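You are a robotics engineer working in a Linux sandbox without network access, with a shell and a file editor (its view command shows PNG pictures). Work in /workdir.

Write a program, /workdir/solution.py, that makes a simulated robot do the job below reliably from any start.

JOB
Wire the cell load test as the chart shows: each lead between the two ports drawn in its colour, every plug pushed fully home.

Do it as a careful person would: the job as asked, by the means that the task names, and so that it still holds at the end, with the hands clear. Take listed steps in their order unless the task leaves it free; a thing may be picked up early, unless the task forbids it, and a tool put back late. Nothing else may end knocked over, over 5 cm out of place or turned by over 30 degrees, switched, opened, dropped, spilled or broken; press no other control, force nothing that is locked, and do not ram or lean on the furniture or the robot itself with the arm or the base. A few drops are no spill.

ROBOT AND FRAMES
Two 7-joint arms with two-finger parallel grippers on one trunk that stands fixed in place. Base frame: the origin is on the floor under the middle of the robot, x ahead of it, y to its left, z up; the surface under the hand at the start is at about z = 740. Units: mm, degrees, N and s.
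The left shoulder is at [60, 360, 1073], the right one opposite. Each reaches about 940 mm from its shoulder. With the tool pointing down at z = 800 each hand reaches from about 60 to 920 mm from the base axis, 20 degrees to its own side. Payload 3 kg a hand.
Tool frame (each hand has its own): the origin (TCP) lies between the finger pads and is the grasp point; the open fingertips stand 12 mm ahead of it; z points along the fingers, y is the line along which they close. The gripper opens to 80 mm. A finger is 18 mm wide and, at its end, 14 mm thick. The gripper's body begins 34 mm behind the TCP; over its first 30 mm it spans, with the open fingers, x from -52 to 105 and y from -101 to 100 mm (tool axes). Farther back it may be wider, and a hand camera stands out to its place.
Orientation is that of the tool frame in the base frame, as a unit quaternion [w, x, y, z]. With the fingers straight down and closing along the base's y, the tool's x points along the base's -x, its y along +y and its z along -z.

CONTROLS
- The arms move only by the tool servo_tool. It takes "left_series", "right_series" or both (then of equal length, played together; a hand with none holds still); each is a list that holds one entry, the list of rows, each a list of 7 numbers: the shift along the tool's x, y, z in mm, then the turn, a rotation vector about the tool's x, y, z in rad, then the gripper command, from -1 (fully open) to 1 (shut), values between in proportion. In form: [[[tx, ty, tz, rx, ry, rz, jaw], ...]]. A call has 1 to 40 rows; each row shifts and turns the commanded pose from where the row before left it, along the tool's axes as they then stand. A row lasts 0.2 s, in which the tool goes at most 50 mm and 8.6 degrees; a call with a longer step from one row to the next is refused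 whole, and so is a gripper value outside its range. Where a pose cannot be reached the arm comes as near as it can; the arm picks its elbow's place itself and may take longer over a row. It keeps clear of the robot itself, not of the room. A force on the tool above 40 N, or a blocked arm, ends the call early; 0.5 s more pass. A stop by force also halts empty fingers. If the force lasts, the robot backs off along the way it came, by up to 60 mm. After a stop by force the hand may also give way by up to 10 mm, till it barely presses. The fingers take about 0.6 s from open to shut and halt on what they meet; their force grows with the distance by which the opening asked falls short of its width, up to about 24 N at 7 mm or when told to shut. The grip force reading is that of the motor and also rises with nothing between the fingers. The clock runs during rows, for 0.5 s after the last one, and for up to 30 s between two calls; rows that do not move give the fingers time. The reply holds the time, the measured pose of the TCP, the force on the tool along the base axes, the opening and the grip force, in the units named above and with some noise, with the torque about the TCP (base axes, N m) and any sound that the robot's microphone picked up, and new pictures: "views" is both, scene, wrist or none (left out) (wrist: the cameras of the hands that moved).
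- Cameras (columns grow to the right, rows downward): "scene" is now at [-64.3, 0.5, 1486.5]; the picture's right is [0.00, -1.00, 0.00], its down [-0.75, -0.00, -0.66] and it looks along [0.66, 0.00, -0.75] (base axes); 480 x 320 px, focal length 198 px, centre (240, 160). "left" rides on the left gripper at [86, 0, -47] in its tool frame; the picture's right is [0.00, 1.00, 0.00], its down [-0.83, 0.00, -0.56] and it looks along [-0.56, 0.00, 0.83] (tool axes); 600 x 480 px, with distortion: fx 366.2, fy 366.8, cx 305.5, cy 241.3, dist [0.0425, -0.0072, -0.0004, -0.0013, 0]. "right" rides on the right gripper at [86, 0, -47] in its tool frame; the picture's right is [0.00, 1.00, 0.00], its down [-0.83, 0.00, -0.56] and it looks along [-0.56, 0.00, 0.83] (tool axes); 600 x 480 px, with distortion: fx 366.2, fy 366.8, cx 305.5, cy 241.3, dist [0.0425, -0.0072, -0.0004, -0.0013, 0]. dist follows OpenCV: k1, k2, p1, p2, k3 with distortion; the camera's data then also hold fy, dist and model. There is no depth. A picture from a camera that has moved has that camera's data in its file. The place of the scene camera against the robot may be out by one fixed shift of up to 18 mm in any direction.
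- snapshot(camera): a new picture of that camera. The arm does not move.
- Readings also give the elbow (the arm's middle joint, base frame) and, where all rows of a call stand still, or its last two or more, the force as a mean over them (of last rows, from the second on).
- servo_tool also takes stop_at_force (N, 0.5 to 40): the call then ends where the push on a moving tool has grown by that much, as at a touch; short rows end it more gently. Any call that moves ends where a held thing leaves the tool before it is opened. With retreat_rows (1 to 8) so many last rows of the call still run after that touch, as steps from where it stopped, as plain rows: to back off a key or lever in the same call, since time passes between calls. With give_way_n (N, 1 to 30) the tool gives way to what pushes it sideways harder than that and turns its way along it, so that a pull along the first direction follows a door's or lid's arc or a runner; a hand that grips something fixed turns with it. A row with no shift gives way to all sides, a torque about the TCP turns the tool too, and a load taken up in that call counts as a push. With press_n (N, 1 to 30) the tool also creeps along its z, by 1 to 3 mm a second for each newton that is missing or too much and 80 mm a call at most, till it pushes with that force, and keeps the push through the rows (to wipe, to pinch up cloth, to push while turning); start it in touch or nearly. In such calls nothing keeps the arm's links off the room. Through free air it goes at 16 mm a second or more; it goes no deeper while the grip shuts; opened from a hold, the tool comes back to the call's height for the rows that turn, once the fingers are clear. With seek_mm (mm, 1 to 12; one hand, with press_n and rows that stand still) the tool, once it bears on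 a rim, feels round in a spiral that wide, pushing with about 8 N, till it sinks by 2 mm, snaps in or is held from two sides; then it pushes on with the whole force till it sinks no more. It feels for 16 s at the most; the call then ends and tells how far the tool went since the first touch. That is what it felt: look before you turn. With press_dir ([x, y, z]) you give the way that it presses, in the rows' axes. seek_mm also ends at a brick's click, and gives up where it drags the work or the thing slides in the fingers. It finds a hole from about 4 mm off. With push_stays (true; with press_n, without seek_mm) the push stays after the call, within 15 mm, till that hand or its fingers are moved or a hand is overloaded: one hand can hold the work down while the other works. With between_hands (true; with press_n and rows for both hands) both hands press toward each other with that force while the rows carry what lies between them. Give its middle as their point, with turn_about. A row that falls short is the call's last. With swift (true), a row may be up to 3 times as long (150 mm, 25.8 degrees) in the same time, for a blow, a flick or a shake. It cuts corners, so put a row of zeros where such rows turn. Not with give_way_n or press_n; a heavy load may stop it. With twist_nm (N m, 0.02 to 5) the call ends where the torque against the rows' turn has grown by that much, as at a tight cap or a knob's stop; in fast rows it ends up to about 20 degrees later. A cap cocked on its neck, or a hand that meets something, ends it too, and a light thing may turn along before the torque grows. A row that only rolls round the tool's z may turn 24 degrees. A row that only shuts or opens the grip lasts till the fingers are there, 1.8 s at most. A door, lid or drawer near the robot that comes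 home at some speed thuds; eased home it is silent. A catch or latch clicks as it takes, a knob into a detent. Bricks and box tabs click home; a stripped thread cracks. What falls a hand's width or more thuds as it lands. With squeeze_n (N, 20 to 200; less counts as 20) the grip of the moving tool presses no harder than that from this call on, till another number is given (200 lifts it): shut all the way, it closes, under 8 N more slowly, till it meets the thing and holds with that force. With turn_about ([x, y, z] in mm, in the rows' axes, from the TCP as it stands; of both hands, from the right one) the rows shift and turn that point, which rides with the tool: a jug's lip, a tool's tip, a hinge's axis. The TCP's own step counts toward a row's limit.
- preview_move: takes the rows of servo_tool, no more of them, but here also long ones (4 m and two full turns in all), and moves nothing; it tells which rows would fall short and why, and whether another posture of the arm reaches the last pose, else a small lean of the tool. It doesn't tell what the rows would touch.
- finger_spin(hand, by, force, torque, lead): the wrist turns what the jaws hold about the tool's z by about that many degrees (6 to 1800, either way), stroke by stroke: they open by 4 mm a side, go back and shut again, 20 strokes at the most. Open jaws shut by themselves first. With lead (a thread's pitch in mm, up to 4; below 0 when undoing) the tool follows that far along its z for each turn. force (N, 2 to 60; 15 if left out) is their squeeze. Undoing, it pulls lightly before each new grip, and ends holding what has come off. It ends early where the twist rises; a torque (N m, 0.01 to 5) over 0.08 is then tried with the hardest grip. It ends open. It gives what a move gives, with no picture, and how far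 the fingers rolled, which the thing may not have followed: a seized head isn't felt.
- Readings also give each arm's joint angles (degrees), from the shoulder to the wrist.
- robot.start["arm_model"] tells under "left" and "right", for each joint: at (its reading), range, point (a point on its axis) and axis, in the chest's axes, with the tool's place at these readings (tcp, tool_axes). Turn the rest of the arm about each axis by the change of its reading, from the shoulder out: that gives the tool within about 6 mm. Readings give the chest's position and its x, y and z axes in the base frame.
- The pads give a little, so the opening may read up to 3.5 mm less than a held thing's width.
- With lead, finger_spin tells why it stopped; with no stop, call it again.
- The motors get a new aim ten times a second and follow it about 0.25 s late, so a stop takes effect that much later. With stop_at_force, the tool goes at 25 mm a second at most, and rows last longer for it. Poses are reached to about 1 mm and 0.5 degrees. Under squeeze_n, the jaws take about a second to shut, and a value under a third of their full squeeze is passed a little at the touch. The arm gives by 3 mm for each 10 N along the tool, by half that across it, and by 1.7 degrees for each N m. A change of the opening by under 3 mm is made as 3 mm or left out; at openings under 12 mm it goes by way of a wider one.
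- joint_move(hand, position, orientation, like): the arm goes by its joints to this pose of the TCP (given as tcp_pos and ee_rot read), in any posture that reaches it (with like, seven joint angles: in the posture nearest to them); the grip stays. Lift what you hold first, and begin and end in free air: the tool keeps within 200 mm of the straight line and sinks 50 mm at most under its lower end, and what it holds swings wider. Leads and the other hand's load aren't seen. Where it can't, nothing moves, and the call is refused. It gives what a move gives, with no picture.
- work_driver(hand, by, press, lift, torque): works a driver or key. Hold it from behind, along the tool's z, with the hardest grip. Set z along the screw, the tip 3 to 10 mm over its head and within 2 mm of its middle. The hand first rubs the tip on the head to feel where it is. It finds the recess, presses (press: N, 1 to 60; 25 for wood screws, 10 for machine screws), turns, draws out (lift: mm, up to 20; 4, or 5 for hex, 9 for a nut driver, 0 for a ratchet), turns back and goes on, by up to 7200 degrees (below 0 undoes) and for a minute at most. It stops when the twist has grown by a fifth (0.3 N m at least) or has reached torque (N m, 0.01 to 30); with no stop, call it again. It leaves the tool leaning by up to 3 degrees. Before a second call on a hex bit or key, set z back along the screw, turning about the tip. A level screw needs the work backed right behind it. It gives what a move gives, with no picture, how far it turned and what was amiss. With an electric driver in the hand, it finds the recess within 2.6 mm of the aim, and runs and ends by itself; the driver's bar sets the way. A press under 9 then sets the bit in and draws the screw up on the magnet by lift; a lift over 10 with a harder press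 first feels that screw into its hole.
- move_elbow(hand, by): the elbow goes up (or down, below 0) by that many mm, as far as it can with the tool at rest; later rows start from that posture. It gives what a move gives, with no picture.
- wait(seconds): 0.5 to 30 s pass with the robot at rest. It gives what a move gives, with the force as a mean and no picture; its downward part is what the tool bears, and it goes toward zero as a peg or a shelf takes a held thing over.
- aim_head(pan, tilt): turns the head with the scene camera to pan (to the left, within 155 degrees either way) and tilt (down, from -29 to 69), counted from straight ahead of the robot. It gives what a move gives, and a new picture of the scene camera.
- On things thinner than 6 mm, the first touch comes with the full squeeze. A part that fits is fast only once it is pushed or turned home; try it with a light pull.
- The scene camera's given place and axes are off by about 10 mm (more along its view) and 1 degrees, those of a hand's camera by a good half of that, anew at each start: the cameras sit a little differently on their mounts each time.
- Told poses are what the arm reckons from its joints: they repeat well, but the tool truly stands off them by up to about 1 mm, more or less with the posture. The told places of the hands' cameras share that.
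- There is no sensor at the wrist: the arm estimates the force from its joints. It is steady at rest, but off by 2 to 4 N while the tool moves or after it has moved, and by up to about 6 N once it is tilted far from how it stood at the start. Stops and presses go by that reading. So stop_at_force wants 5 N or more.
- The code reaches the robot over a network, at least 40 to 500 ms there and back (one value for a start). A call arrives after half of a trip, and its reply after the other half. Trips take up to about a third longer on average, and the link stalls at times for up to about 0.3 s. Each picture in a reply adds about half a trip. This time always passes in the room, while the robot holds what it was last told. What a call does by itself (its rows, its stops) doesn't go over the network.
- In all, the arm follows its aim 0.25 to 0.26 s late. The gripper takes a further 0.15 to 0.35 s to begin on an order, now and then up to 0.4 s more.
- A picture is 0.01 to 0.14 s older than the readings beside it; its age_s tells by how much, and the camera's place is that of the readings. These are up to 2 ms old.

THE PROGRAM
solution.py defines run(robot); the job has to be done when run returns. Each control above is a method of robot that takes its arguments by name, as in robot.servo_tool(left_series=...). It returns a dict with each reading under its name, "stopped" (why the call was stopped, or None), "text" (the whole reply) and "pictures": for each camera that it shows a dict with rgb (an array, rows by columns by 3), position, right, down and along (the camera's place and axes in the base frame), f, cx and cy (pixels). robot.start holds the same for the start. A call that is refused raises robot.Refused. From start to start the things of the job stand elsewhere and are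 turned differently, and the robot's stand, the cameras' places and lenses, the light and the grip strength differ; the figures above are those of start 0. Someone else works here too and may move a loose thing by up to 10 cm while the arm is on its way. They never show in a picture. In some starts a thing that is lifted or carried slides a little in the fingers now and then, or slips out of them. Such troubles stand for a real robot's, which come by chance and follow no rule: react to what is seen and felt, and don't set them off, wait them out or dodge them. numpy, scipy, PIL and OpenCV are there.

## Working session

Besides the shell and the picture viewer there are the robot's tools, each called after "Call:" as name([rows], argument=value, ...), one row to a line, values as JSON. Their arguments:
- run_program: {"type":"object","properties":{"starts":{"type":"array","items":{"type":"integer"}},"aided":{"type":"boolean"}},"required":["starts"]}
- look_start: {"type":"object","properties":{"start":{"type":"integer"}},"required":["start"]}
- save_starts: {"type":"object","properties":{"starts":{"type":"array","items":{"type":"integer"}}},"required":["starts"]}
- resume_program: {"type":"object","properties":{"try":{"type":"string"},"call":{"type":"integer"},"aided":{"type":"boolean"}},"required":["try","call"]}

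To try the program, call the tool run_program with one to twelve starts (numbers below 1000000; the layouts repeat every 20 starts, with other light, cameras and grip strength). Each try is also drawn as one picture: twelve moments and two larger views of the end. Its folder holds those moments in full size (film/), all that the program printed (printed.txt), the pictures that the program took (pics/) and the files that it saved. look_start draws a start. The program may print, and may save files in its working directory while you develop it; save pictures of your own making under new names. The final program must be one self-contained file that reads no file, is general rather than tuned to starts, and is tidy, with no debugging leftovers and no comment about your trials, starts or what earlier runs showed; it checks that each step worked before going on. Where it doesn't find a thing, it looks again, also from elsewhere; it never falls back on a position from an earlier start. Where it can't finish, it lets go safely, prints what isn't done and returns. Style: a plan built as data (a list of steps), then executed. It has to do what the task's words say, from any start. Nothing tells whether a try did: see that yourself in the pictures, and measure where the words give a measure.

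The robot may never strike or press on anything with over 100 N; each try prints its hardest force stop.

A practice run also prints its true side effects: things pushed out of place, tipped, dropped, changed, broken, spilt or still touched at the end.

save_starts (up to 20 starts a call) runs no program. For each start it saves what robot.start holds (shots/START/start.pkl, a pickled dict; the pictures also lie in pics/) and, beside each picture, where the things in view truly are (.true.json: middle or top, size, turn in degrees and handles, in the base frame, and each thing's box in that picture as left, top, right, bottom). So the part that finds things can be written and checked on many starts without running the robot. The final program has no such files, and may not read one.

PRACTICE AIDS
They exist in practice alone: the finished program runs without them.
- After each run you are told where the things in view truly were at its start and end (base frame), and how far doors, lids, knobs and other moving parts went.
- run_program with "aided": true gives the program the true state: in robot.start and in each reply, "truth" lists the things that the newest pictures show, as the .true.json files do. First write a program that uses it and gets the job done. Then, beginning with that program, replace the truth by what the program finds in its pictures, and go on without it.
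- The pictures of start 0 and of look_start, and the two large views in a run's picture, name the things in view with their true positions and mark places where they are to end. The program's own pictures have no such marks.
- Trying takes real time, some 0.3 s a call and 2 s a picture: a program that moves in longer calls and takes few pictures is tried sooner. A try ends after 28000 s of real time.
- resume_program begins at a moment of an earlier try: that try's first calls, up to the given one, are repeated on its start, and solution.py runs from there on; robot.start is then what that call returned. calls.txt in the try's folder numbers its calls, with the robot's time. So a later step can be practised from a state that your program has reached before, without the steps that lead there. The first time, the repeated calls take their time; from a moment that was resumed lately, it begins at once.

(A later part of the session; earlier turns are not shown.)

```bash
cd /workdir && cat src/c_see.py
```

```text
# ---------------------------------------------------------------- reading the chart

# How much of the paper's red, green and blue each ink takes away.
INKS = unit(np.array([[0.15, 1.0, 1.0], [0.02, 0.12, 1.0], [1.0, 0.25, 0.75], [1.0, 0.6, 0.02], [1.0, 1.0, 1.0]]))


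def read_chart(view):
    """The colour drawn at each port from left to right, or None.

    A line across the paper just under the drawn instruments cuts one stroke for each port.
    """
    upright = view.rgb[::-1, ::-1] if view.axes[2, 1] > 0 else view.rgb
    colour = cv2.GaussianBlur(log_colour(upright), (1, 5), 1.2)
    paper = cv2.morphologyEx(colour, cv2.MORPH_CLOSE, np.ones((1, 15), np.uint8))
    light = paper.min(2)
    white = (light > np.percentile(light, 95) - 0.45) & (paper.max(2) - light < 0.25)
    ink = (paper - colour) * white[..., None]
    columns = np.arange(ink.shape[1])
    votes = {}
    for slope in np.arange(-0.1, 0.101, 0.02):
        for row in range(32, ink.shape[0] - 32):
            line = ink[np.rint(row + slope * (columns - columns.mean())).astype(int), columns]
            ends = np.flatnonzero(np.diff(np.r_[0, line.max(1) > 0.45, 0])).reshape(-1, 2)
            if len(ends) == len(SOCKET_NAMES):
                names = tuple(COLOURS[np.argmax(INKS @ line[a:b].sum(0))] for a, b in ends)
                if all(names.count(name) == 2 for name in COLOURS):
                    votes[names] = votes.get(names, 0) + 1
    if votes and max(votes.values()) >= max(8, 0.8 * sum(votes.values())):
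        return max(votes, key=votes.get)
    return None


# ---------------------------------------------------------------- seeing the leads

# Colours against the mat's, as logarithms of red/green, blue/green and green, with their spreads.
# The five leads come first, then the mat, then the other things around.
TINTS = np.array([[1.28, 0.14, -0.66], [0.51, -1.05, 0.30], [-0.45, -0.35, 0.00], [-0.13, 0.76, -0.26],
                  [0.35, 0.18, -0.95], [0.00, 0.00, -0.10], [0.42, 0.18, 0.15], [0.66, -0.10, 0.20],
                  [0.85, -0.15, -1.20], [1.00, -0.75, 0.00], [0.62, 0.04, -0.50]], np.float32)
SPREADS = np.array([[0.26, 0.16, 0.35], [0.14, 0.30, 0.35], [0.17, 0.11, 0.40], [0.15, 0.20, 0.35],
                    [0.12, 0.10, 0.30], [0.10, 0.08, 0.35], [0.12, 0.10, 0.35], [0.10, 0.10, 0.40],
                    [0.16, 0.14, 0.45], [0.15, 0.25, 0.40], [0.17, 0.08, 0.28]], np.float32)
MAT = len(COLOURS)


def shares(view):
    """For each pixel, the part that each of the five leads has in it."""
    colour = log_colour(cv2.GaussianBlur(view.rgb.astype(np.float32), (0, 0), 0.6))
    tint = np.stack([colour[..., 0] - colour[..., 1], colour[..., 2] - colour[..., 1], colour[..., 1]], -1)
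    coarse = tint[::4, ::4].reshape(-1, 3)
    greenish = (np.abs(coarse[:, 0] + 0.5) < 0.25) & (np.abs(coarse[:, 1] + 0.15) < 0.13)
    tint -= np.median(coarse[greenish] if greenish.sum() > 50 else coarse, axis=0)
    misfit = tint ** 2 @ (SPREADS ** -2).T - 2 * tint @ (TINTS / SPREADS ** 2).T + ((TINTS / SPREADS) ** 2).sum(1)
    likely = np.exp(-0.35 * (misfit - misfit.min(-1, keepdims=True)))
    parts = likely[..., :MAT] * ((view.hidden == 0) / likely.sum(-1))[..., None]

    # At a lead's blurred edge a pixel is partly mat; unmixing the two keeps bright leads from looking fat.
    def linear(tints):
        return np.exp(np.stack([tints[..., 0] + tints[..., 2], tints[..., 1] + tints[..., 2], tints[..., 2]], -1))

    for index in range(COLOURS.index("black")):
        mix = linear(tint) @ np.linalg.pinv(np.array([linear(TINTS[index]), np.ones(3)], np.float32))
        parts[..., index] *= ramp(mix[..., 0] / np.maximum(mix.sum(-1), 0.05), 0.2, 0.7)
    parts[..., -1] = ramp(parts[..., -1], 0.12, 0.6)
    return parts.astype(np.float32)


@dataclass(eq=False)
class Plug:
    """A plug: the middle of its body and where its pin points."""
    colour: str
    centre: np.ndarray
    yaw: float
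    score: float = 0.0

    def point(self, along, aside=0.0):
        along, aside = (np.asarray(v, float)[..., None] for v in (along, aside))
        return self.centre + along * heading(self.yaw) + aside * heading(self.yaw + 90.0)


# Patches round a plug's middle (along, aside) and what the lead's colour there counts for.
# The first two are the body's flanks, of which only the poorer counts: a cord cannot fill both.
PLUG_PATCHES = ((np.arange(-13, 13.1, 2), (-4.5, -3.0), 0.6),
                (np.arange(-13, 13.1, 2), (3.0, 4.5), 0.6),
                (np.arange(-13, 13.1, 2), (-1.0, 1.0), 0.2),
                (np.arange(-25, -17, 2), (-1.5, 0.0, 1.5), 0.12),
                (np.arange(-35, -26, 2), (-1.0, 0.0, 1.0), 0.08),
                (np.arange(-13, 13.1, 2), (-10.5, -8.5, 8.5, 10.5), -0.6),
                (np.arange(21, 27.1, 2), (-5.0, -3.5, 3.5, 5.0), -0.25),
                (np.arange(-28, -21, 2), (-7.0, -5.5, 5.5, 7.0), -0.15),
                (np.arange(37, 46, 2), (-3.0, 0.0, 3.0), -0.12))
SHOULDER_SEEN = 12.5        # seen from behind and above, a body starts to narrow this far behind its middle


class Scene:
    """A view, sorted into the leads' colours."""

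    def __init__(self, view, bench):
        self.view, self.bench = view, bench
        self.shares = shares(view)

    def leads(self, points):
        """For each of an array of points, how likely it shows each of the five leads."""
        leads = self.view.sample(points, self.shares) * self.view.shows(points)[..., None]
        dark_edge = (self.bench.left(points) > MAT_LEFT - 3.0) | (self.bench.out(points) > MAT_FRONT - 3.0)
        leads[dark_edge, COLOURS.index("black")] = 0.0
        return leads

    def share(self, points, colour):
        return self.leads(points)[..., COLOURS.index(colour)]

    def match(self, plug, shifts, turns):
        """The best fitting pose among the plug's, shifted and turned by these amounts."""
        half = 60.0
        patch = plug.point(*np.meshgrid(*[np.arange(-half, half + 0.1)] * 2))
        leads = self.leads(patch)
        own = leads[..., COLOURS.index(plug.colour)]
        covered = own + 0.5 * (leads.sum(-1) - own)
        offsets = np.stack(np.meshgrid(shifts, shifts), -1).reshape(-1, 1, 2) + half
        turned = Plug(plug.colour, np.zeros(3), turns[:, None, None])
        terms = []
        for along, aside, weight in PLUG_PATCHES:
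            spots = turned.point(*(axis.ravel() for axis in np.meshgrid(along, aside)))[..., :2] + offsets
            terms.append(weight * look_up(covered if weight > 0 else np.ascontiguousarray(own), spots).mean(-1))
        scores = np.minimum(terms[0], terms[1]) + sum(terms[2:])
        turn, shift = np.unravel_index(scores.argmax(), scores.shape)
        return Plug(plug.colour, plug.point(*(offsets[shift, 0] - half)), wrap(plug.yaw + turns[turn]), float(scores.max()))

    def refine(self, plug):
        """Centres the pose on the edges of the body, as far as they are free."""
        along, across = np.arange(-13.0, 13.1, 1.0), np.arange(-10.0, 10.01, 0.25)
        for _ in range(3):
            cuts = self.share(plug.point(along[:, None], across[None, :]), plug.colour)
            width = cuts.sum(1) * 0.25
            middle = cuts @ across * 0.25 / np.maximum(width, 1e-3)
            good = np.abs(width - np.clip(np.median(width), 11.0, 14.0)) < 1.2
            if good.sum() < 8 or np.ptp(along[good]) < 14:
                break
            slope, offset = np.polyfit(along[good], middle[good], 1)
            steps = np.arange(-24.0, 24.01, 0.25)
            flanks = self.share(plug.point(steps[:, None], offset + slope * steps[:, None] + [-4.6, 4.6]), plug.colour).mean(1)
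            shift = flanks @ steps / flanks.sum() if abs(flanks.sum() * 0.25 - 2 * BODY_HALF - 2) < 4.5 else 0.0
            plug = Plug(plug.colour, plug.point(shift, offset), wrap(plug.yaw + np.degrees(np.arctan(slope))), plug.score)
        return plug

    def locate(self, plug):
        """The exact pose of a plug that is expected about here, or None."""
        plug = self.match(plug, np.arange(-10, 10.1, 2), np.arange(-18, 18.1, 6))
        plug = self.match(plug, np.arange(-2, 2.1, 1), np.arange(-4, 4.1, 2))
        return self.refine(plug) if plug.score > 0.62 else None

    def locate_cord(self, pose):
        """A pose on a cord, centred on it; None if the cord is not there."""
        aside = np.arange(-7.0, 7.1, 0.5)
        spots = at_height(pose.point(np.arange(-8.0, 8.1, 2.0)[:, None], aside), TABLE_Z + 3.0)
        cut = self.share(spots, pose.colour).mean(0)
        return replace(pose, centre=pose.point(0.0, cut @ aside / cut.sum())) if cut.sum() > 3.0 else None

    def stands_out(self, plug):
        """How far the rear of a plug's body is behind where it would be at this pose; None if it is hidden."""
        steps = np.arange(6.0, 32.0, 0.25)
        leads = self.leads(plug.point(-steps[:, None], np.arange(-8.0, 8.1, 0.25)) - 4.5 * UP)
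        width = leads[..., COLOURS.index(plug.colour)].sum(1) * 0.25
        rear = np.argmax(width < width[:12].mean() - 2.2)
        foreign = (leads.sum((1, 2)) * 0.25 - width)[:rear + 12]
        clear = rear and 10.0 < width[:12].mean() < 14.5 and foreign.max() < 3.0
        return steps[rear] - SHOULDER_SEEN if clear else None

    def find_plugs(self, colour, grid, leads):
        """The plugs of a colour within a map of the leads, on a grid of 1 mm on the table."""
        own = np.ascontiguousarray(leads[..., COLOURS.index(colour)])
        body = cv2.getStructuringElement(cv2.MORPH_ELLIPSE, (9, 9)).astype(np.float32)
        thick = cv2.filter2D(own, -1, body / body.sum())
        thick = np.where(thick > 0.62, cv2.GaussianBlur(own, (0, 0), 7.0), 0.0)
        thick[cv2.blur(own, (41, 41)) > 0.6] = 0.0
        plugs = []
        for _ in range(14):
            peak = np.unravel_index(thick.argmax(), thick.shape)
            if thick[peak] < 0.2:
                break
            cv2.circle(thick, peak[::-1], 12, 0.0, -1)
            plug = self.match(Plug(colour, grid[peak], 0.0), np.arange(-8, 8.1, 2), np.arange(0, 360, 12))
            plug = self.match(plug, np.arange(-3, 3.1, 1), np.arange(-9, 9.1, 3))
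            if plug.score > 0.45:
                plugs.append(self.refine(plug))
        return distinct(plugs)


def distinct(plugs):
    """The plugs, best first, without repeated sightings of one and the same."""
    kept = []
    for plug in sorted(plugs, key=lambda p: -p.score):
        axis = plug.point(np.array([-10.0, 0.0, 10.0]))
        if all(other.colour != plug.colour
               or np.linalg.norm(other.point(np.arange(-24.0, 17.0, 4.0))[:, None] - axis, axis=-1).min() > 8.0
               for other in kept):
            kept.append(plug)
    return kept
```

```bash
cd /workdir && cat src/d_table.py src/d_z_plan.py
```

```text
# ---------------------------------------------------------------- the state of the bench

MAP_DEPTH, MAP_HALF = 380.0, 420.0


def distance_to(marks):
    return cv2.distanceTransform((~marks).astype(np.uint8), cv2.DIST_L2, 3)


def seated_plug(bench, socket, colour=""):
    return Plug(colour, bench.sockets[socket] - SEATED_OUT * bench.inward, bench.yaw)


def cord_curve(one, other):
    """The line that a cord is likely to take between two plugs."""
    start, end = (plug.point(SLEEVE_END) for plug in (one, other))
    t = np.linspace(0.0, 1.0, 21)[:, None]
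    handle = 200.0
    for _ in range(6):
        curve = ((1 - t) ** 3 * start + 3 * t * (1 - t) ** 2 * (start - handle * heading(one.yaw))
                 + 3 * t ** 2 * (1 - t) * (end - handle * heading(other.yaw)) + t ** 3 * end)
        handle *= (CORD_LENGTH / length(np.diff(curve, axis=0)).sum()) ** 1.5
    return curve


def trace_cord(seen, plug, reach=CORD_LENGTH):
    """The cord as far as it can be followed from a plug: a pose every 5 mm, facing back to the plug."""
    own = COLOURS.index(plug.colour)
    turns = np.arange(-24.0, 24.1, 3.0)
    trail, unseen = [Plug(plug.colour, at_height(plug.point(SLEEVE_END), TABLE_Z + 3.0), plug.yaw)], 0
    while len(trail) <= reach / 5.0 and unseen < 5:
        tries = Plug(plug.colour, trail[-1].centre, trail[-1].yaw + turns[:, None])
        leads = seen.leads(tries.point(np.arange(-18.0, -2.0, 2.0))).mean(1)
        score = 0.75 * leads[:, own] + 0.25 * leads.sum(1) + 0.1 - 0.003 * np.abs(turns)
        unseen = unseen + 1 if leads[:, own].max() < 0.25 else 0
        weight = np.maximum(score - 0.8 * score.max(), 0.0)
        yaw = wrap(trail[-1].yaw + weight @ turns / weight.sum())
        trail.append(Plug(plug.colour, trail[-1].centre - 5.0 * heading(yaw), yaw))
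    return trail[:len(trail) - unseen]


class Table:
    """What a survey shows: which sockets hold their plug, where the loose plugs lie, and all cords."""

    def __init__(self, scenes, bench, wiring, plugged, setbacks):
        self.scenes, self.bench, self.wiring, self.setbacks = scenes, bench, wiring, setbacks
        out, left = np.meshgrid(np.arange(MAP_DEPTH), np.arange(-MAP_HALF, MAP_HALF), indexing="ij")
        self.grid = bench.place(out, left, LYING_Z)
        distances = np.array([length(self.grid - scene.view.position) + 1e3 * ~scene.view.in_sight(self.grid)
                              for scene in scenes])
        maps = [scene.leads(self.grid - 2.0 * UP) * (bench.out(self.grid) > 4.0)[..., None] for scene in scenes]
        nearest = distances.argmin(0)[..., None]
        self.map = np.choose(nearest, maps)
        self.rgb = np.choose(nearest, [scene.view.sample(self.grid - 2.0 * UP) for scene in scenes])
        maps = [leads * (distance < distances.min(0) + 60.0)[..., None] for leads, distance in zip(maps, distances)]
        self.seated = {socket: seated_plug(bench, socket, wiring[socket]) for socket in plugged if self.holds_plug(socket)}
        self.loose = {}
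        for colour in COLOURS:
            found = [replace(plug, score=self.trust(plug))
                     for scene, leads in zip(scenes, maps) for plug in scene.find_plugs(colour, self.grid, leads)
                     if not self.is_seated(plug, scene.view)]
            self.loose[colour] = [plug for plug in distinct(found) if plug.score > 0.55][:len(self.free_sockets(colour))]

    def holds_plug(self, socket):
        """False if the pictures show that the plug has left its socket."""
        body = seated_plug(self.bench, socket).point(np.arange(-13.0, 6.0, 2.0)[:, None], np.array([-3.5, 0.0, 3.5]))
        seen = [scene.leads(body).mean((0, 1)) for scene in self.scenes if scene.view.in_sight(body).all()]
        own = COLOURS.index(self.wiring[socket])
        return max((0.4 * leads[own] + 0.6 * leads.sum() for leads in seen), default=1.0) > 0.5

    def is_seated(self, plug, view):
        """Whether a sighting is that of a plug in a socket, taken for one on the mat."""
        raised = view.meets(plug.centre, SOCKET_Z)
        return any(length(other.point(np.arange(-30.0, 21.0, 5.0)) - raised).min() < 8.0
                   for other in self.seated.values() if other.colour == plug.colour)

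    def failures(self, pose, radius=8.0):
        """How often a try at this lead has failed about here."""
        return sum(other.colour == pose.colour and length(other.centre - pose.centre) < radius for other in self.setbacks)

    def trust(self, plug):
        return plug.score - 0.02 * self.failures(plug) - 0.15 * ramp(self.bench.off_mat(plug.centre), 0.0, 15.0)

    def sockets(self, colour):
        return tuple(socket for socket, drawn in enumerate(self.wiring) if drawn == colour)

    def free_sockets(self, colour):
        return [socket for socket in self.sockets(colour) if socket not in self.seated]

    def finished(self):
        return [colour for colour in COLOURS if not self.free_sockets(colour)]

    def plugs(self):
        return [plug for plugs in self.loose.values() for plug in plugs] + list(self.seated.values())

    def others(self, plug):
        return [other for other in self.plugs() if other is not plug]

    def partner(self, plug):
        return next((other for other in self.others(plug) if other.colour == plug.colour), None)

    def missing(self):
        return [colour for colour in COLOURS if len(self.loose[colour]) < len(self.free_sockets(colour))]

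    def pixels(self, points):
        return np.stack([self.bench.left(points) + MAP_HALF, self.bench.out(points)], -1)

    def at(self, image, points):
        """An image on the survey's grid, read at points."""
        return look_up(image, self.pixels(points))

    def leads(self, points):
        return self.at(self.map, points)

    def trail(self, plug, reach=CORD_LENGTH):
        """The traced cord of a loose plug, or of one in a socket."""
        view = min((scene.view for scene in self.scenes), key=lambda view: length(view.position - plug.centre))
        return trace_cord(self, replace(plug, centre=view.meets(plug.centre, LYING_Z)), reach)

    def crossings(self, plug):
        """The leads that meet a plug's cord: how far along it, their colour and whether they lie on top."""
        own = COLOURS.index(plug.colour)
        cuts = np.vstack([pose.point(-np.arange(5.0)[:, None], np.arange(-6.0, 6.1, 0.5)) for pose in self.trail(plug)])
        leads, rgb, middle = self.leads(cuts), self.at(self.rgb, cuts), slice(9, 16)
        found = []
        for other in set(range(len(COLOURS))) - {own}:
            met = leads[:, 4:-4, other].sum(1) > 4.0
            for start, end in np.flatnonzero(np.diff(np.r_[0, met, 0])).reshape(-1, 2):
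                near = slice(max(start - 10, 0), end + 10)
                weights = leads[near][..., [own, other]] ** 4 + 1e-9
                mine, theirs = np.einsum("ijk,ijc->kc", weights, rgb[near]) / weights.sum((0, 1))[:, None]
                # A cord that lies on top keeps its colour all the way across the other.
                break_up = length(rgb[start:end, middle] - mine).min(1) / max(length(theirs - mine), 1.0)
                found.append((start + break_up.argmax(), COLOURS[other], break_up.max() > 0.55))
        return found

    def far_apart(self, one, other):
        """Whether two plugged-in leads would be stretched if they were linked like a chain."""
        first, second = (SOCKET_OFFSETS[list(self.sockets(colour))].mean() for colour in (one, other))
        return abs(first - second) > CORD_LENGTH - 110.0

    def linked(self):
        """The colours of finished leads that are far apart but meet, and so pull at each other."""
        marks = {colour: self.cord_marks(colour) & (self.bench.out(self.grid) > 50.0) for colour in self.finished()}
        return {colour for pair in combinations(marks, 2) for colour in pair if self.far_apart(*pair)
                and distance_to(marks[pair[0]])[marks[pair[1]]].min(initial=np.inf) < 4.0}

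    def marks(self, colours):
        """An image of where the leads of these colours show."""
        taken = self.map[..., [COLOURS.index(colour) for colour in colours]].sum(-1) > 0.5
        return cv2.morphologyEx(taken.astype(np.uint8), cv2.MORPH_OPEN, np.ones((2, 2), np.uint8)) > 0

    def cord_marks(self, colour):
        """The marks of a finished lead, without any that its cord cannot reach."""
        ends = [seated_plug(self.bench, socket).point(SLEEVE_END) for socket in self.sockets(colour)]
        return self.marks([colour]) & (sum(length(self.grid - end) for end in ends) < CORD_LENGTH + 25.0)

    def clearance(self, colours):
        """An image of the distance to the nearest lead of these colours."""
        return distance_to(self.marks(colours))

    def loop_clearance(self, colour):
        """An image of the distance to the part of the mat that a lead's loop takes in, or will once it is finished."""
        ends = [seated_plug(self.bench, socket) for socket in self.sockets(colour)]
        cord = cord_curve(*ends) if self.free_sockets(colour) else self.grid[self.cord_marks(colour)]
        outline = np.vstack([cord, *(end.point(BODY_HALF) for end in ends)])
        corners = cv2.convexHull(np.rint(self.pixels(outline)).astype(np.int32))
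        return distance_to(cv2.fillConvexPoly(np.zeros(self.grid.shape[:2], np.uint8), corners, 1) > 0)


# ---------------------------------------------------------------- choosing a grasp

GRASP_Z = TABLE_Z + 15.7
CORD_GRASP_Z = TABLE_Z + 12.9
HOVER_Z = TABLE_Z + 80.0
FINGER_THICKNESS = 14.5
CORD_OPENING = 14.0
DRAW_MARGIN = 20.0      # a plug is drawn this far beyond a cord that lay over its own

# Points on the gripper's underside, camera and fingers, in tool axes.
GRIPPER_HULL = np.array([(x, y, -34.0) for x in (-22.0, 22.0) for y in np.linspace(-101.0, 101.0, 41)]
                        + [(x, y, -40.0) for x in (-52.0, 70.0, 88.0, 105.0) for y in (-20.0, 20.0)]
                        + [(x, y, -25.0) for x in (-11.0, 11.0) for y in (-36.0, 36.0)])
# Tilt and roll of the hand at a grasp; a roll lifts one end of the gripper over the instruments.
LEANS = ((0.0, 0.0), (6.0, 0.0), (12.0, 0.0), (0.0, -7.0), (0.0, 7.0))


@dataclass
class Grasp:
    """A hand's hold on a plug's body."""
    hand: str
    jaws: Plug              # where the tool is and which way it faces
    along: float            # how far ahead of the plug's middle that is
    tilt: float
    roll: float
    opening: float
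    clutter: np.ndarray     # how much of each lead is in the fingers' way; 1 or more in all rules it out
    cost: float

    def place(self, plug):
        """Where the tool is when it holds the plug at this pose."""
        return plug.point(self.along) + (self.jaws.centre[2] - LYING_Z) * UP

    def reaches(self, bench, plug):
        return can_pose(bench, self.hand, self.place(plug), plug.yaw, self.tilt)

    def can_insert(self, bench, socket):
        return -11.0 < self.along < 5.0 and self.reaches(bench, seated_plug(bench, socket))


def can_pose(bench, hand, position, yaw, tilt, roll=0.0):
    """Whether the arm reaches the pose with the gripper clear of the instruments."""
    low, high = YAW_RANGE[hand]
    axes = attitude(yaw, tilt, roll)
    hull = position + GRIPPER_HULL @ axes.T
    hull = hull[np.abs(bench.left(hull)) < PANELS_HALF]
    knocks = any(((bench.out(hull) < -back) & (hull[:, 2] < TABLE_Z + top)).any() for back, top in INSTRUMENT_TOPS)
    return low <= wrap(yaw) <= high and stretch(hand, position, axes) < LONGEST_STRETCH and not knocks


def clutter(seen, held, jaws, opening, others):
    """How much of each lead is in the way of fingers that come down round a plug's body or a cord."""
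    on_body = jaws.centre[2] == GRASP_Z
    along, aside = np.meshgrid(np.arange(-11.0, 11.1), np.arange(-30.0, 30.1), indexing="ij")
    points = at_height(jaws.point(along, aside), LYING_Z if on_body else TABLE_Z + 3.0)
    leads = seen.leads(points)
    off_axis = np.abs((points - held.centre) @ heading(held.yaw + 90.0))
    leads[off_axis < (8.5 if on_body else 5.5), COLOURS.index(held.colour)] = 0.0
    covered = np.abs(aside) < opening / 2 + FINGER_THICKNESS
    # Fingers on a plug's body stay just above cords that lie flat; fingers on a cord do not.
    weight = np.select([off_axis < 4.0, np.abs(aside) < opening / 2 + 1.0, covered],
                       [1 / 25.0, 1 / 130.0, 1 / 700.0] if on_body else [1 / 25.0, 1 / 25.0, 1 / 30.0], 0.0)
    amounts = np.einsum("ij,ijk->k", weight, np.where(leads > 0.5, leads, 0.0))
    for other in others:
        offset = points[covered & (np.abs(along) < 10.0)] - other.centre
        ahead, beside = offset @ heading(other.yaw), np.abs(offset @ heading(other.yaw + 90.0))
        stiff_from = SLEEVE_END if other.centre[2] < GRASP_Z else SLEEVE_END - 25.0
        inside = ((np.abs(ahead) < BODY_HALF + 1.0) & (beside < BODY_RADIUS + 1.2)
                  | (ahead > stiff_from) & (ahead < PIN_END) & (beside < 4.0))
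        amounts[COLOURS.index(other.colour)] += inside.sum() / 28.0
    return amounts


def find_grasps(seen, bench, plug, others, setbacks):
    """The ways to take a lying plug, cheapest first."""
    failures = [failed for failed in setbacks if failed.colour == plug.colour and length(failed.centre - plug.centre) < 40.0]
    found = []
    for along, skew in product((-2.0, -6.0, 3.0, -10.0, 11.0), (0.0, -12.0, 12.0, -24.0, 24.0)):
        jaws = Plug(plug.colour, at_height(plug.point(along), GRASP_Z), wrap(plug.yaw + skew))
        opening = 17.0 + 0.45 * abs(skew)
        amounts = clutter(seen, plug, jaws, opening, others)
        amounts[COLOURS.index(plug.colour)] += sum(0.7 if length(failed.centre - jaws.centre) < 14.0 else 0.35
                                                   for failed in failures)
        for hand, (tilt, roll) in product(HANDS, LEANS):
            if can_pose(bench, hand, jaws.centre, jaws.yaw, tilt, roll):
                cost = (amounts.sum() + abs(along + 2.0) / 40.0 + (abs(skew) + tilt) / 80.0 + abs(roll) / 30.0
                        + stretch(hand, jaws.centre, FINGERS_DOWN) / 1e4)
                found.append(Grasp(hand, jaws, along, tilt, roll, opening, amounts, cost))
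    return sorted(found, key=lambda grasp: grasp.cost)


def find_draw(table, plug, loops, beyond):
    """How to slide a plug by its cord to a free place: the hand, its hold and where it goes; or None.

    The plug has to come out of these loops, and past the place that lies so far along its cord.
    """
    bench, others, trail = table.bench, table.others(plug), table.trail(plug, 0.7 * CORD_LENGTH)
    anchors = [other.point(SLEEVE_END) for other in table.seated.values() if other.colour == plug.colour]
    holds = [replace(pose, centre=at_height(pose.centre, CORD_GRASP_Z)) for pose in trail]
    hindrances = [clutter(table, pose, hold, CORD_OPENING, others).sum() + 0.7 * table.failures(hold, 14.0)
                  for pose, hold in zip(trail, holds)]
    options = []
    for index, rest in enumerate(trail):
        margins = [table.at(loop, rest.centre) for loop in loops] + [5.0 * index - beyond, bench.out(rest.centre) - 40.0]
        if min(margins) >= DRAW_MARGIN:
            distance = 5.0 * index - SLEEVE_END
            crowding = clutter(table, rest, replace(rest, centre=at_height(rest.centre, GRASP_Z)), 17.0, others).sum()
            cost = 2.0 * min(crowding, 1.5) + distance / 300.0 + 3.0 * ramp(bench.out(rest.centre), 250.0, 290.0)
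            options += [(cost + hindrances[later] + (later - index + abs(swing) / 4.0) / 30.0, distance, later, swing)
                        for later in range(max(index, 1), len(trail)) if hindrances[later] < 1.0
                        for swing in (0.0, -25.0, 25.0, -50.0, 50.0)]
    for _, distance, index, swing in sorted(options):
        hold = holds[index]
        end = hold.centre + distance * heading(bearing(hold.centre - plug.centre) + swing)
        taut = any(length(end - anchor) > CORD_LENGTH - 5.0 * index - 15.0 for anchor in anchors)
        if not taut and bench.out(end) > 60.0 and abs(bench.left(end)) < MAT_LEFT:
            hands = sorted(HANDS, key=lambda hand: stretch(hand, hold.centre, FINGERS_DOWN))
            for yaw, hand in product((hold.yaw, wrap(hold.yaw + 180.0)), hands):
                if all(can_pose(bench, hand, place, yaw, 0.0) for place in (hold.centre, end)):
                    return hand, replace(hold, yaw=yaw), end
    return None


def hooked_length(seen, plug):
    """How far a plug has to be drawn back to come out from under other cords."""
    along = np.arange(SLEEVE_END, PIN_END + 4.0)
    aside = np.where(along > BODY_HALF, 1.0, 0.3)[:, None] * [-4.5, -3.5, 3.5, 4.5]
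    leads = seen.leads(plug.point(along[:, None], aside))
    foreign = np.delete(leads, COLOURS.index(plug.colour), -1).sum(-1).mean(1)
    crossed = np.convolve(foreign, np.ones(5), "same") > 1.6
    return PIN_END + 5.0 - along[crossed][0] if crossed.any() else 0.0


# ---------------------------------------------------------------- planning

SLACK_REACH = 310.0     # two plugs of a lead can be this far apart without dragging each other
RUN_UP = 35.0           # a plug is drawn forward this far as it is laid down, to straighten the cord
TOW_HEIGHT = 440.0      # a lead that is lifted this high by one plug hangs free


@dataclass
class Step:
    """One thing to do: the Job's method of that name, called with these arguments."""
    action: str
    arguments: tuple = ()
    colour: str = ""
    cost: float = 0.0


def haul_cost(plug, goal, partner):
    """What it costs to take a plug to a goal (or an array of goals), given where the lead's other plug is."""
    cost = length(goal.centre - plug.centre) / 1500.0 + np.abs(goal.yaw - plug.yaw) / 900.0
    if partner is None:
        return cost
    bend = cord_curve(plug, partner)[10]
    start = bearing(plug.centre - bend)
    swing, to_partner = (wrap(bearing(other.centre - bend) - start) for other in (goal, partner))
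    passes_partner = (swing * to_partner > 0) & (np.abs(swing) > abs(to_partner))
    return cost + 0.8 * passes_partner + np.maximum(length(goal.centre - partner.centre) - SLACK_REACH, 0.0) / 120.0


def resting_poses(plug, partner):
    """Poses in which a plug will stay put, with the cord's line and a cost for each.

    The cord is springy; it rests as two straight legs and a bend, curving the way that it does now.
    """
    bend = cord_curve(plug, partner)[10]
    way = np.sign(np.cross(plug.centre - bend, partner.centre - bend)[2]) or 1.0
    swing, leg, radius, angle = (axis.ravel()[:, None] for axis in np.meshgrid(
        np.arange(-72.0, 72.1, 8.0), np.arange(60.0, 211.0, 15.0), (27.0, 38.0), np.arange(60.0, 191.0, 10.0)))
    along = np.linspace(0.0, CORD_LENGTH, 35)
    arc = radius * np.radians(angle)
    yaws = partner.yaw + 180.0 + swing * ramp(along, 0.0, 40.0) + way * angle * np.clip((along - leg) / arc, 0.0, 1.0)
    cords = at_height(partner.point(SLEEVE_END), LYING_Z) + np.cumsum(heading(yaws[:, 1:]) * along[1], axis=1)
    spots = Plug(plug.colour, cords[:, -1] - SLEEVE_END * heading(yaws[:, -1]), yaws[:, -1])
    cost = (np.abs(swing) / 150.0 + 2.0 * ramp(CORD_LENGTH - leg - arc, 70.0, 20.0))[:, 0]
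    unforced = length(cords[:, len(along) // 2] - at_height(bend, LYING_Z)) - 0.55 * length(spots.centre - plug.centre)
    return spots, cords[:, 1::2], cost + np.maximum(unforced, 0.0) / 40.0


class Planner:
    """Orders the work so that leads do not get wound together.

    Upper leads go first, and a plug is drawn out from under other cords before it is lifted.
    """

    def __init__(self, table, tried):
        self.table, self.bench, self.tried = table, table.bench, tried
        self.unfinished = [colour for colour in COLOURS if table.loose[colour] or self.begun(colour)]
        self.loops = {colour: table.loop_clearance(colour) for colour in COLOURS}
        loose = [plug for colour in self.unfinished for plug in table.loose[colour]]
        self.crossings = {plug: table.crossings(plug) for plug in loose}
        self.grasps = {plug: find_grasps(table, self.bench, plug, table.others(plug), table.setbacks) for plug in loose}
        self.direct = {(plug, socket): [grasp for grasp in self.grasps[plug] if grasp.can_insert(self.bench, socket)]
                       for plug in loose for socket in table.free_sockets(plug.colour)}
        self.draws, self.trapped = {}, set()
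        for plug in loose:
            loops = [self.loops[colour] for colour in self.fences(plug)]
            places = [place for place, _, on_top in self.crossings[plug] if on_top and self.begun(plug.colour)]
            self.draws[plug] = find_draw(table, plug, loops, max(places, default=-DRAW_MARGIN))
            if (places or self.inside(plug, self.fences(plug), 4.0)) and tried["tow", plug.colour] < 2:
                self.trapped.add(plug)

    def begun(self, colour):
        return len(self.table.free_sockets(colour)) == 1

    def fences(self, plug):
        """The finished leads whose loops a plug must leave before its lead is begun: all that it does not lie on."""
        met = {(colour, on_top) for _, colour, on_top in self.crossings[plug]}
        return [colour for colour in self.table.finished()
                if not self.begun(plug.colour) and ((colour, True) in met or (colour, False) not in met)]

    def inside(self, plug, colours, margin):
        """Whether a plug lies within the loop of one of these leads."""
        return any(self.table.at(self.loops[colour], plug.point(-8.0)) < margin for colour in colours)

    def side(self, colour):
        """1 for a lead that belongs on the left of the bench, -1 for one on the right."""
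        return -np.sign(SOCKET_OFFSETS[list(self.table.sockets(colour))].mean())

    def steps_for(self, colour, gone):
        """The cheapest steps that finish a lead once these others are finished."""
        table, plugs = self.table, self.table.loose[colour]
        staying = np.array([other not in gone for other in COLOURS])

        def free(grasps):
            return any(grasp.clutter @ staying < 1.0 for grasp in grasps)

        def clear_up(plug):
            return [Step("draw", (plug,), colour, 1.0)] if self.draws[plug] and self.tried["draw", colour] < 7 else tow

        def upset(plug):
            """The cost of lifting a plug from under loose leads, which drags those along."""
            return sum(4.0 * ramp(place, 450.0, 0.0) for place, other, on_top in self.crossings[plug]
                       if on_top and other in self.unfinished and other not in gone and not self.begun(colour))

        def plug_ins(order, sockets):
            steps, partner = [], table.partner(order[0])
            for plug, socket in zip(order, sockets):
                goal, share = seated_plug(self.bench, socket), 1.0 if plug is order[0] else 0.5
                if not free(self.grasps[plug]):
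                    ways = clear_up(plug) or [Step("shift", (plug, socket), colour, 7.0)]
                    steps.append(replace(ways[0], cost=share * ways[0].cost))
                elif not free(self.direct[plug, socket]):
                    steps.append(Step("shift", (plug, socket), colour, share))
                cost = float(haul_cost(plug, goal, partner)) + upset(plug) * (plug is order[0])
                steps.append(Step("plug_in", (plug, socket), colour, cost))
                partner = goal
            return steps

        handles = sorted((plug for plug in table.plugs()
                          if plug.colour == colour and (plug not in plugs or free(self.grasps[plug]))),
                         key=lambda plug: abs(self.bench.left(plug.centre) - self.side(colour) * MAT_LEFT))
        tow = [Step("tow", (plug,), colour, 4.5) for plug in handles[:1]]
        first = list(tow) if colour in table.missing() else []
        for plug in plugs:
            if plug in self.trapped:
                first += clear_up(plug)
            elif self.inside(plug, gone, 10.0):
                first.append(Step("draw", (plug,), colour, 1.0))
        options = [plug_ins(order, sockets) for order in permutations(plugs) if order
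                   for sockets in permutations(table.free_sockets(colour), len(plugs))]
        return first + min(options, key=lambda steps: sum(step.cost for step in steps), default=[])

    def plan(self):
        """The cheapest list of steps that finishes all leads in sight; awkward steps are better left for later."""
        for colour in sorted(self.table.linked(), key=lambda colour: (self.tried["unlink", colour], self.side(colour))):
            if self.tried["unlink", colour] < 2:
                return [Step("unlink", (self.table.sockets(colour)[int(self.side(colour) > 0)],), colour)]
        steps_for = cache(self.steps_for)

        def steps_in(order):
            return [step for index, colour in enumerate(order) for step in steps_for(colour, frozenset(order[:index]))]

        def cost(order):
            waiting = sum(2.0 * index for index, colour in enumerate(order) if self.begun(colour))
            return waiting + sum(step.cost * (1.0 + 0.3 / (1 + index)) for index, step in enumerate(steps_in(order)))

        return steps_in(min(permutations(self.unfinished), key=cost))

    def choose_spot(self, plug, socket, grasp):
        """Where to lay a plug: with room round it and within reach of its socket."""
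        table, bench = self.table, self.bench
        partner, goal = table.partner(plug), seated_plug(bench, socket)
        if partner is None:
            partner = Plug(plug.colour, plug.point(0.0, 50.0), plug.yaw)
        spots, cords, cost = resting_poses(plug, partner)
        room = table.clearance([colour for colour in COLOURS if colour != plug.colour])
        unfinished = table.clearance([colour for colour in self.unfinished if colour != plug.colour])
        strangers = np.array([other.centre for colour in COLOURS if colour != plug.colour
                              for other in table.loose[colour]] + [goal.centre + 1e3 * UP])
        ends = [seated_plug(bench, other).centre for other in table.free_sockets(plug.colour)]

        cost += length(spots.centre - plug.centre) / 1500.0 + 2.0 * ramp(length(spots.centre - plug.centre), 25.0, 10.0)
        cost += 2.0 * ramp(np.min([table.at(room, spots.point(along)) for along in (-14.0, 0.0, 14.0)], axis=0), 24.0, 4.0)
        cost += 0.7 * ramp(np.min([table.at(room, spots.point(along)) for along in (-26.0, 28.0, 42.0)], axis=0), 12.0, 2.0)
        cost += 2.0 * ramp(length(spots.centre - partner.centre), 55.0, 35.0)
        cost += sum(np.maximum(length(spots.centre - end) - SLACK_REACH + 60.0, 0.0) for end in ends) / 400.0
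        cost += ramp(bench.out(spots.centre), 250.0, 300.0) + ramp(bench.out(spots.centre), 110.0, 70.0)
        cost += 1.5 * ramp(length(cords[:, :, None] - strangers).min(1), 40.0, 15.0).sum(1)
        cost += 0.15 * ramp(table.at(unfinished, cords), 12.0, 4.0).sum(1)
        cost += bench.off_mat(cords).max(1) / 80.0 + ramp(bench.out(cords[:, 3:]).min(1), 60.0, 20.0)
        cost += ramp(np.abs(bench.left(cords)).max(1), MAT_LEFT, MAT_LEFT + 40.0)
        inside = (np.abs(bench.left(spots.centre)) < MAT_LEFT - 15.0) & (np.abs(bench.out(spots.centre) - 185.0) < 120.0)

        best = (np.inf, None)
        for index in np.flatnonzero(inside)[cost[inside].argsort()]:
            spot = Plug(plug.colour, spots.centre[index], wrap(spots.yaw[index]))
            if cost[index] >= best[0]:
                break
            if grasp.reaches(bench, spot) and grasp.reaches(bench, replace(spot, centre=spot.point(-RUN_UP))):
                direct = any(all(can_pose(bench, hand, pose.centre + 10.0 * UP, pose.yaw, 6.0) for pose in (spot, goal))
                             for hand in HANDS)
                best = min(best, (cost[index] + 2.0 * (not direct), spot), key=lambda entry: entry[0])
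        if best[1] is None:
            raise Trouble(f"no place to lay the {plug.colour} plug")
        return best[1]

    def choose_tow(self, plug, grasp):
        """Where to lift a lead and where to lay the held plug then, so that it lies along the mat's free front."""
        bench, side, options = self.bench, SIDE[grasp.hand], []
        room = self.table.clearance([colour for colour in COLOURS if colour != plug.colour])
        for left, out in product(side * np.arange(90.0, 211.0, 20.0), (210.0, 235.0)):
            foot = bench.place(out + 20.0, left, LYING_Z)
            spot = Plug(plug.colour, bench.place(out, left - 310.0 * side, LYING_Z), bench.yaw - 85.0 * side)
            if grasp.reaches(bench, spot):
                line = np.linspace(foot + 50.0 * bench.inward, spot.point(PIN_END), 12)
                options.append((ramp(self.table.at(room, line), 40.0, 5.0).sum() - abs(left) / 100.0, foot, spot))
        if not options:
            raise Trouble(f"no place to lay the {plug.colour} lead")
        return min(options, key=lambda option: option[0])[1:]
```

```bash
cd /workdir && cat src/e_rig.py
```

```text
# ---------------------------------------------------------------- moving the robot

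class Rig:
    """The robot, driven by poses in the base frame."""

    def __init__(self, robot):
        self.robot = robot
        self.reply = robot.start
        self.jaw = {hand: -1.0 for hand in HANDS}
        self.mount = {hand: np.zeros(6) for hand in HANDS}
        self.heard = ""

    def call(self, control, **arguments):
        self.reply = getattr(self.robot, control)(**arguments)
        self.heard += str(self.reply.get("heard") or "")
        return self.reply

    def pose(self, hand):
        w, x, y, z = self.reply[f"{hand}_ee_rot"]
        return np.array(self.reply[f"{hand}_tcp_pos"], float), Rotation.from_quat([x, y, z, w]).as_matrix()

    def opening(self, hand):
        return self.reply[f"{hand}_grip_width"]

    def force(self, hand):
        return np.array(self.reply[f"{hand}_contact_force"], float)

    def miss(self, hand, position):
        return float(np.linalg.norm(self.pose(hand)[0] - position))

    def turn_miss(self, hand, axes):
        return float(np.degrees(Rotation.from_matrix(self.pose(hand)[1].T @ axes).magnitude()))

    def yaw(self, hand):
        return float(bearing(-self.pose(hand)[1][:, 0]))

    def set_opening(self, hand, width):
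        """The opening that the next rows ask for; 0 is a full squeeze."""
        self.jaw[hand] = float(np.clip(1.0 - width / 40.0, -1.0, 1.0))

    def still(self, hand, count):
        return [[0.0] * 6 + [self.jaw[hand]]] * count

    def rows(self, hand, poses, step):
        position, axes = self.pose(hand)
        rows = []
        for goal, goal_axes in poses:
            turn = Rotation.from_matrix(axes.T @ goal_axes).as_rotvec()
            count = int(np.ceil(max(1.0, np.linalg.norm(goal - position) / step,
                                    np.degrees(np.linalg.norm(turn)) / min(8.0, 2.0 + step / 4))))
            for _ in range(count):
                shift = axes.T @ (goal - position) / count
                rows.append([*map(float, shift), *map(float, turn / count), self.jaw[hand]])
                axes = axes @ Rotation.from_rotvec(turn / count).as_matrix()
            position = goal
        return rows

    def play(self, series, **options):
        """Plays rows for one or both hands; False if the robot stopped on the way."""
        length = max(len(rows) for rows in series.values())
        padded = {hand: rows + self.still(hand, length - len(rows)) for hand, rows in series.items()}
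        for first in range(0, length, 40):
            part = {f"{hand}_series": [rows[first:first + 40]] for hand, rows in padded.items()}
            if self.call("servo_tool", **part, **options)["stopped"]:
                return False
        return True

    def move(self, hand, *poses, step=45.0, rest=0, **options):
        return self.play({hand: self.rows(hand, poses, step) + self.still(hand, rest)}, **options)

    def move_both(self, paths, rest=0):
        series = {hand: self.rows(hand, path, 45.0) for hand, path in paths.items()}
        return self.play({hand: rows + self.still(hand, rest) for hand, rows in series.items()})

    def grip(self, hand, width):
        self.set_opening(hand, width)
        self.play({hand: self.still(hand, 4)})
        return self.opening(hand)

    def look(self, hand):
        reply = self.robot.snapshot(camera=hand)
        view = View(reply["pictures"][hand], self.mount[hand])
        position, axes = self.pose(hand)
        half = self.opening(hand) / 2
        for side in (-1.0, 1.0):
            corners = [(x, side * (half + y), z) for z, thick in ((14.0, 17.0), (-34.0, 32.0))
                       for x in (-13.0, 13.0) for y in (-1.5, thick)]
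            view.hide(position + np.array(corners) @ axes.T)
        return view


def camera_pose(target, distance, yaw, tilt):
    """The tool pose that puts a point in the middle of the hand's picture at this distance."""
    axes = attitude(yaw, tilt)
    camera = np.array([86.0, 0.0, -47.0])
    along = np.array([-0.56, 0.0, 0.83])
    return target - axes @ (camera + distance * along), axes
```

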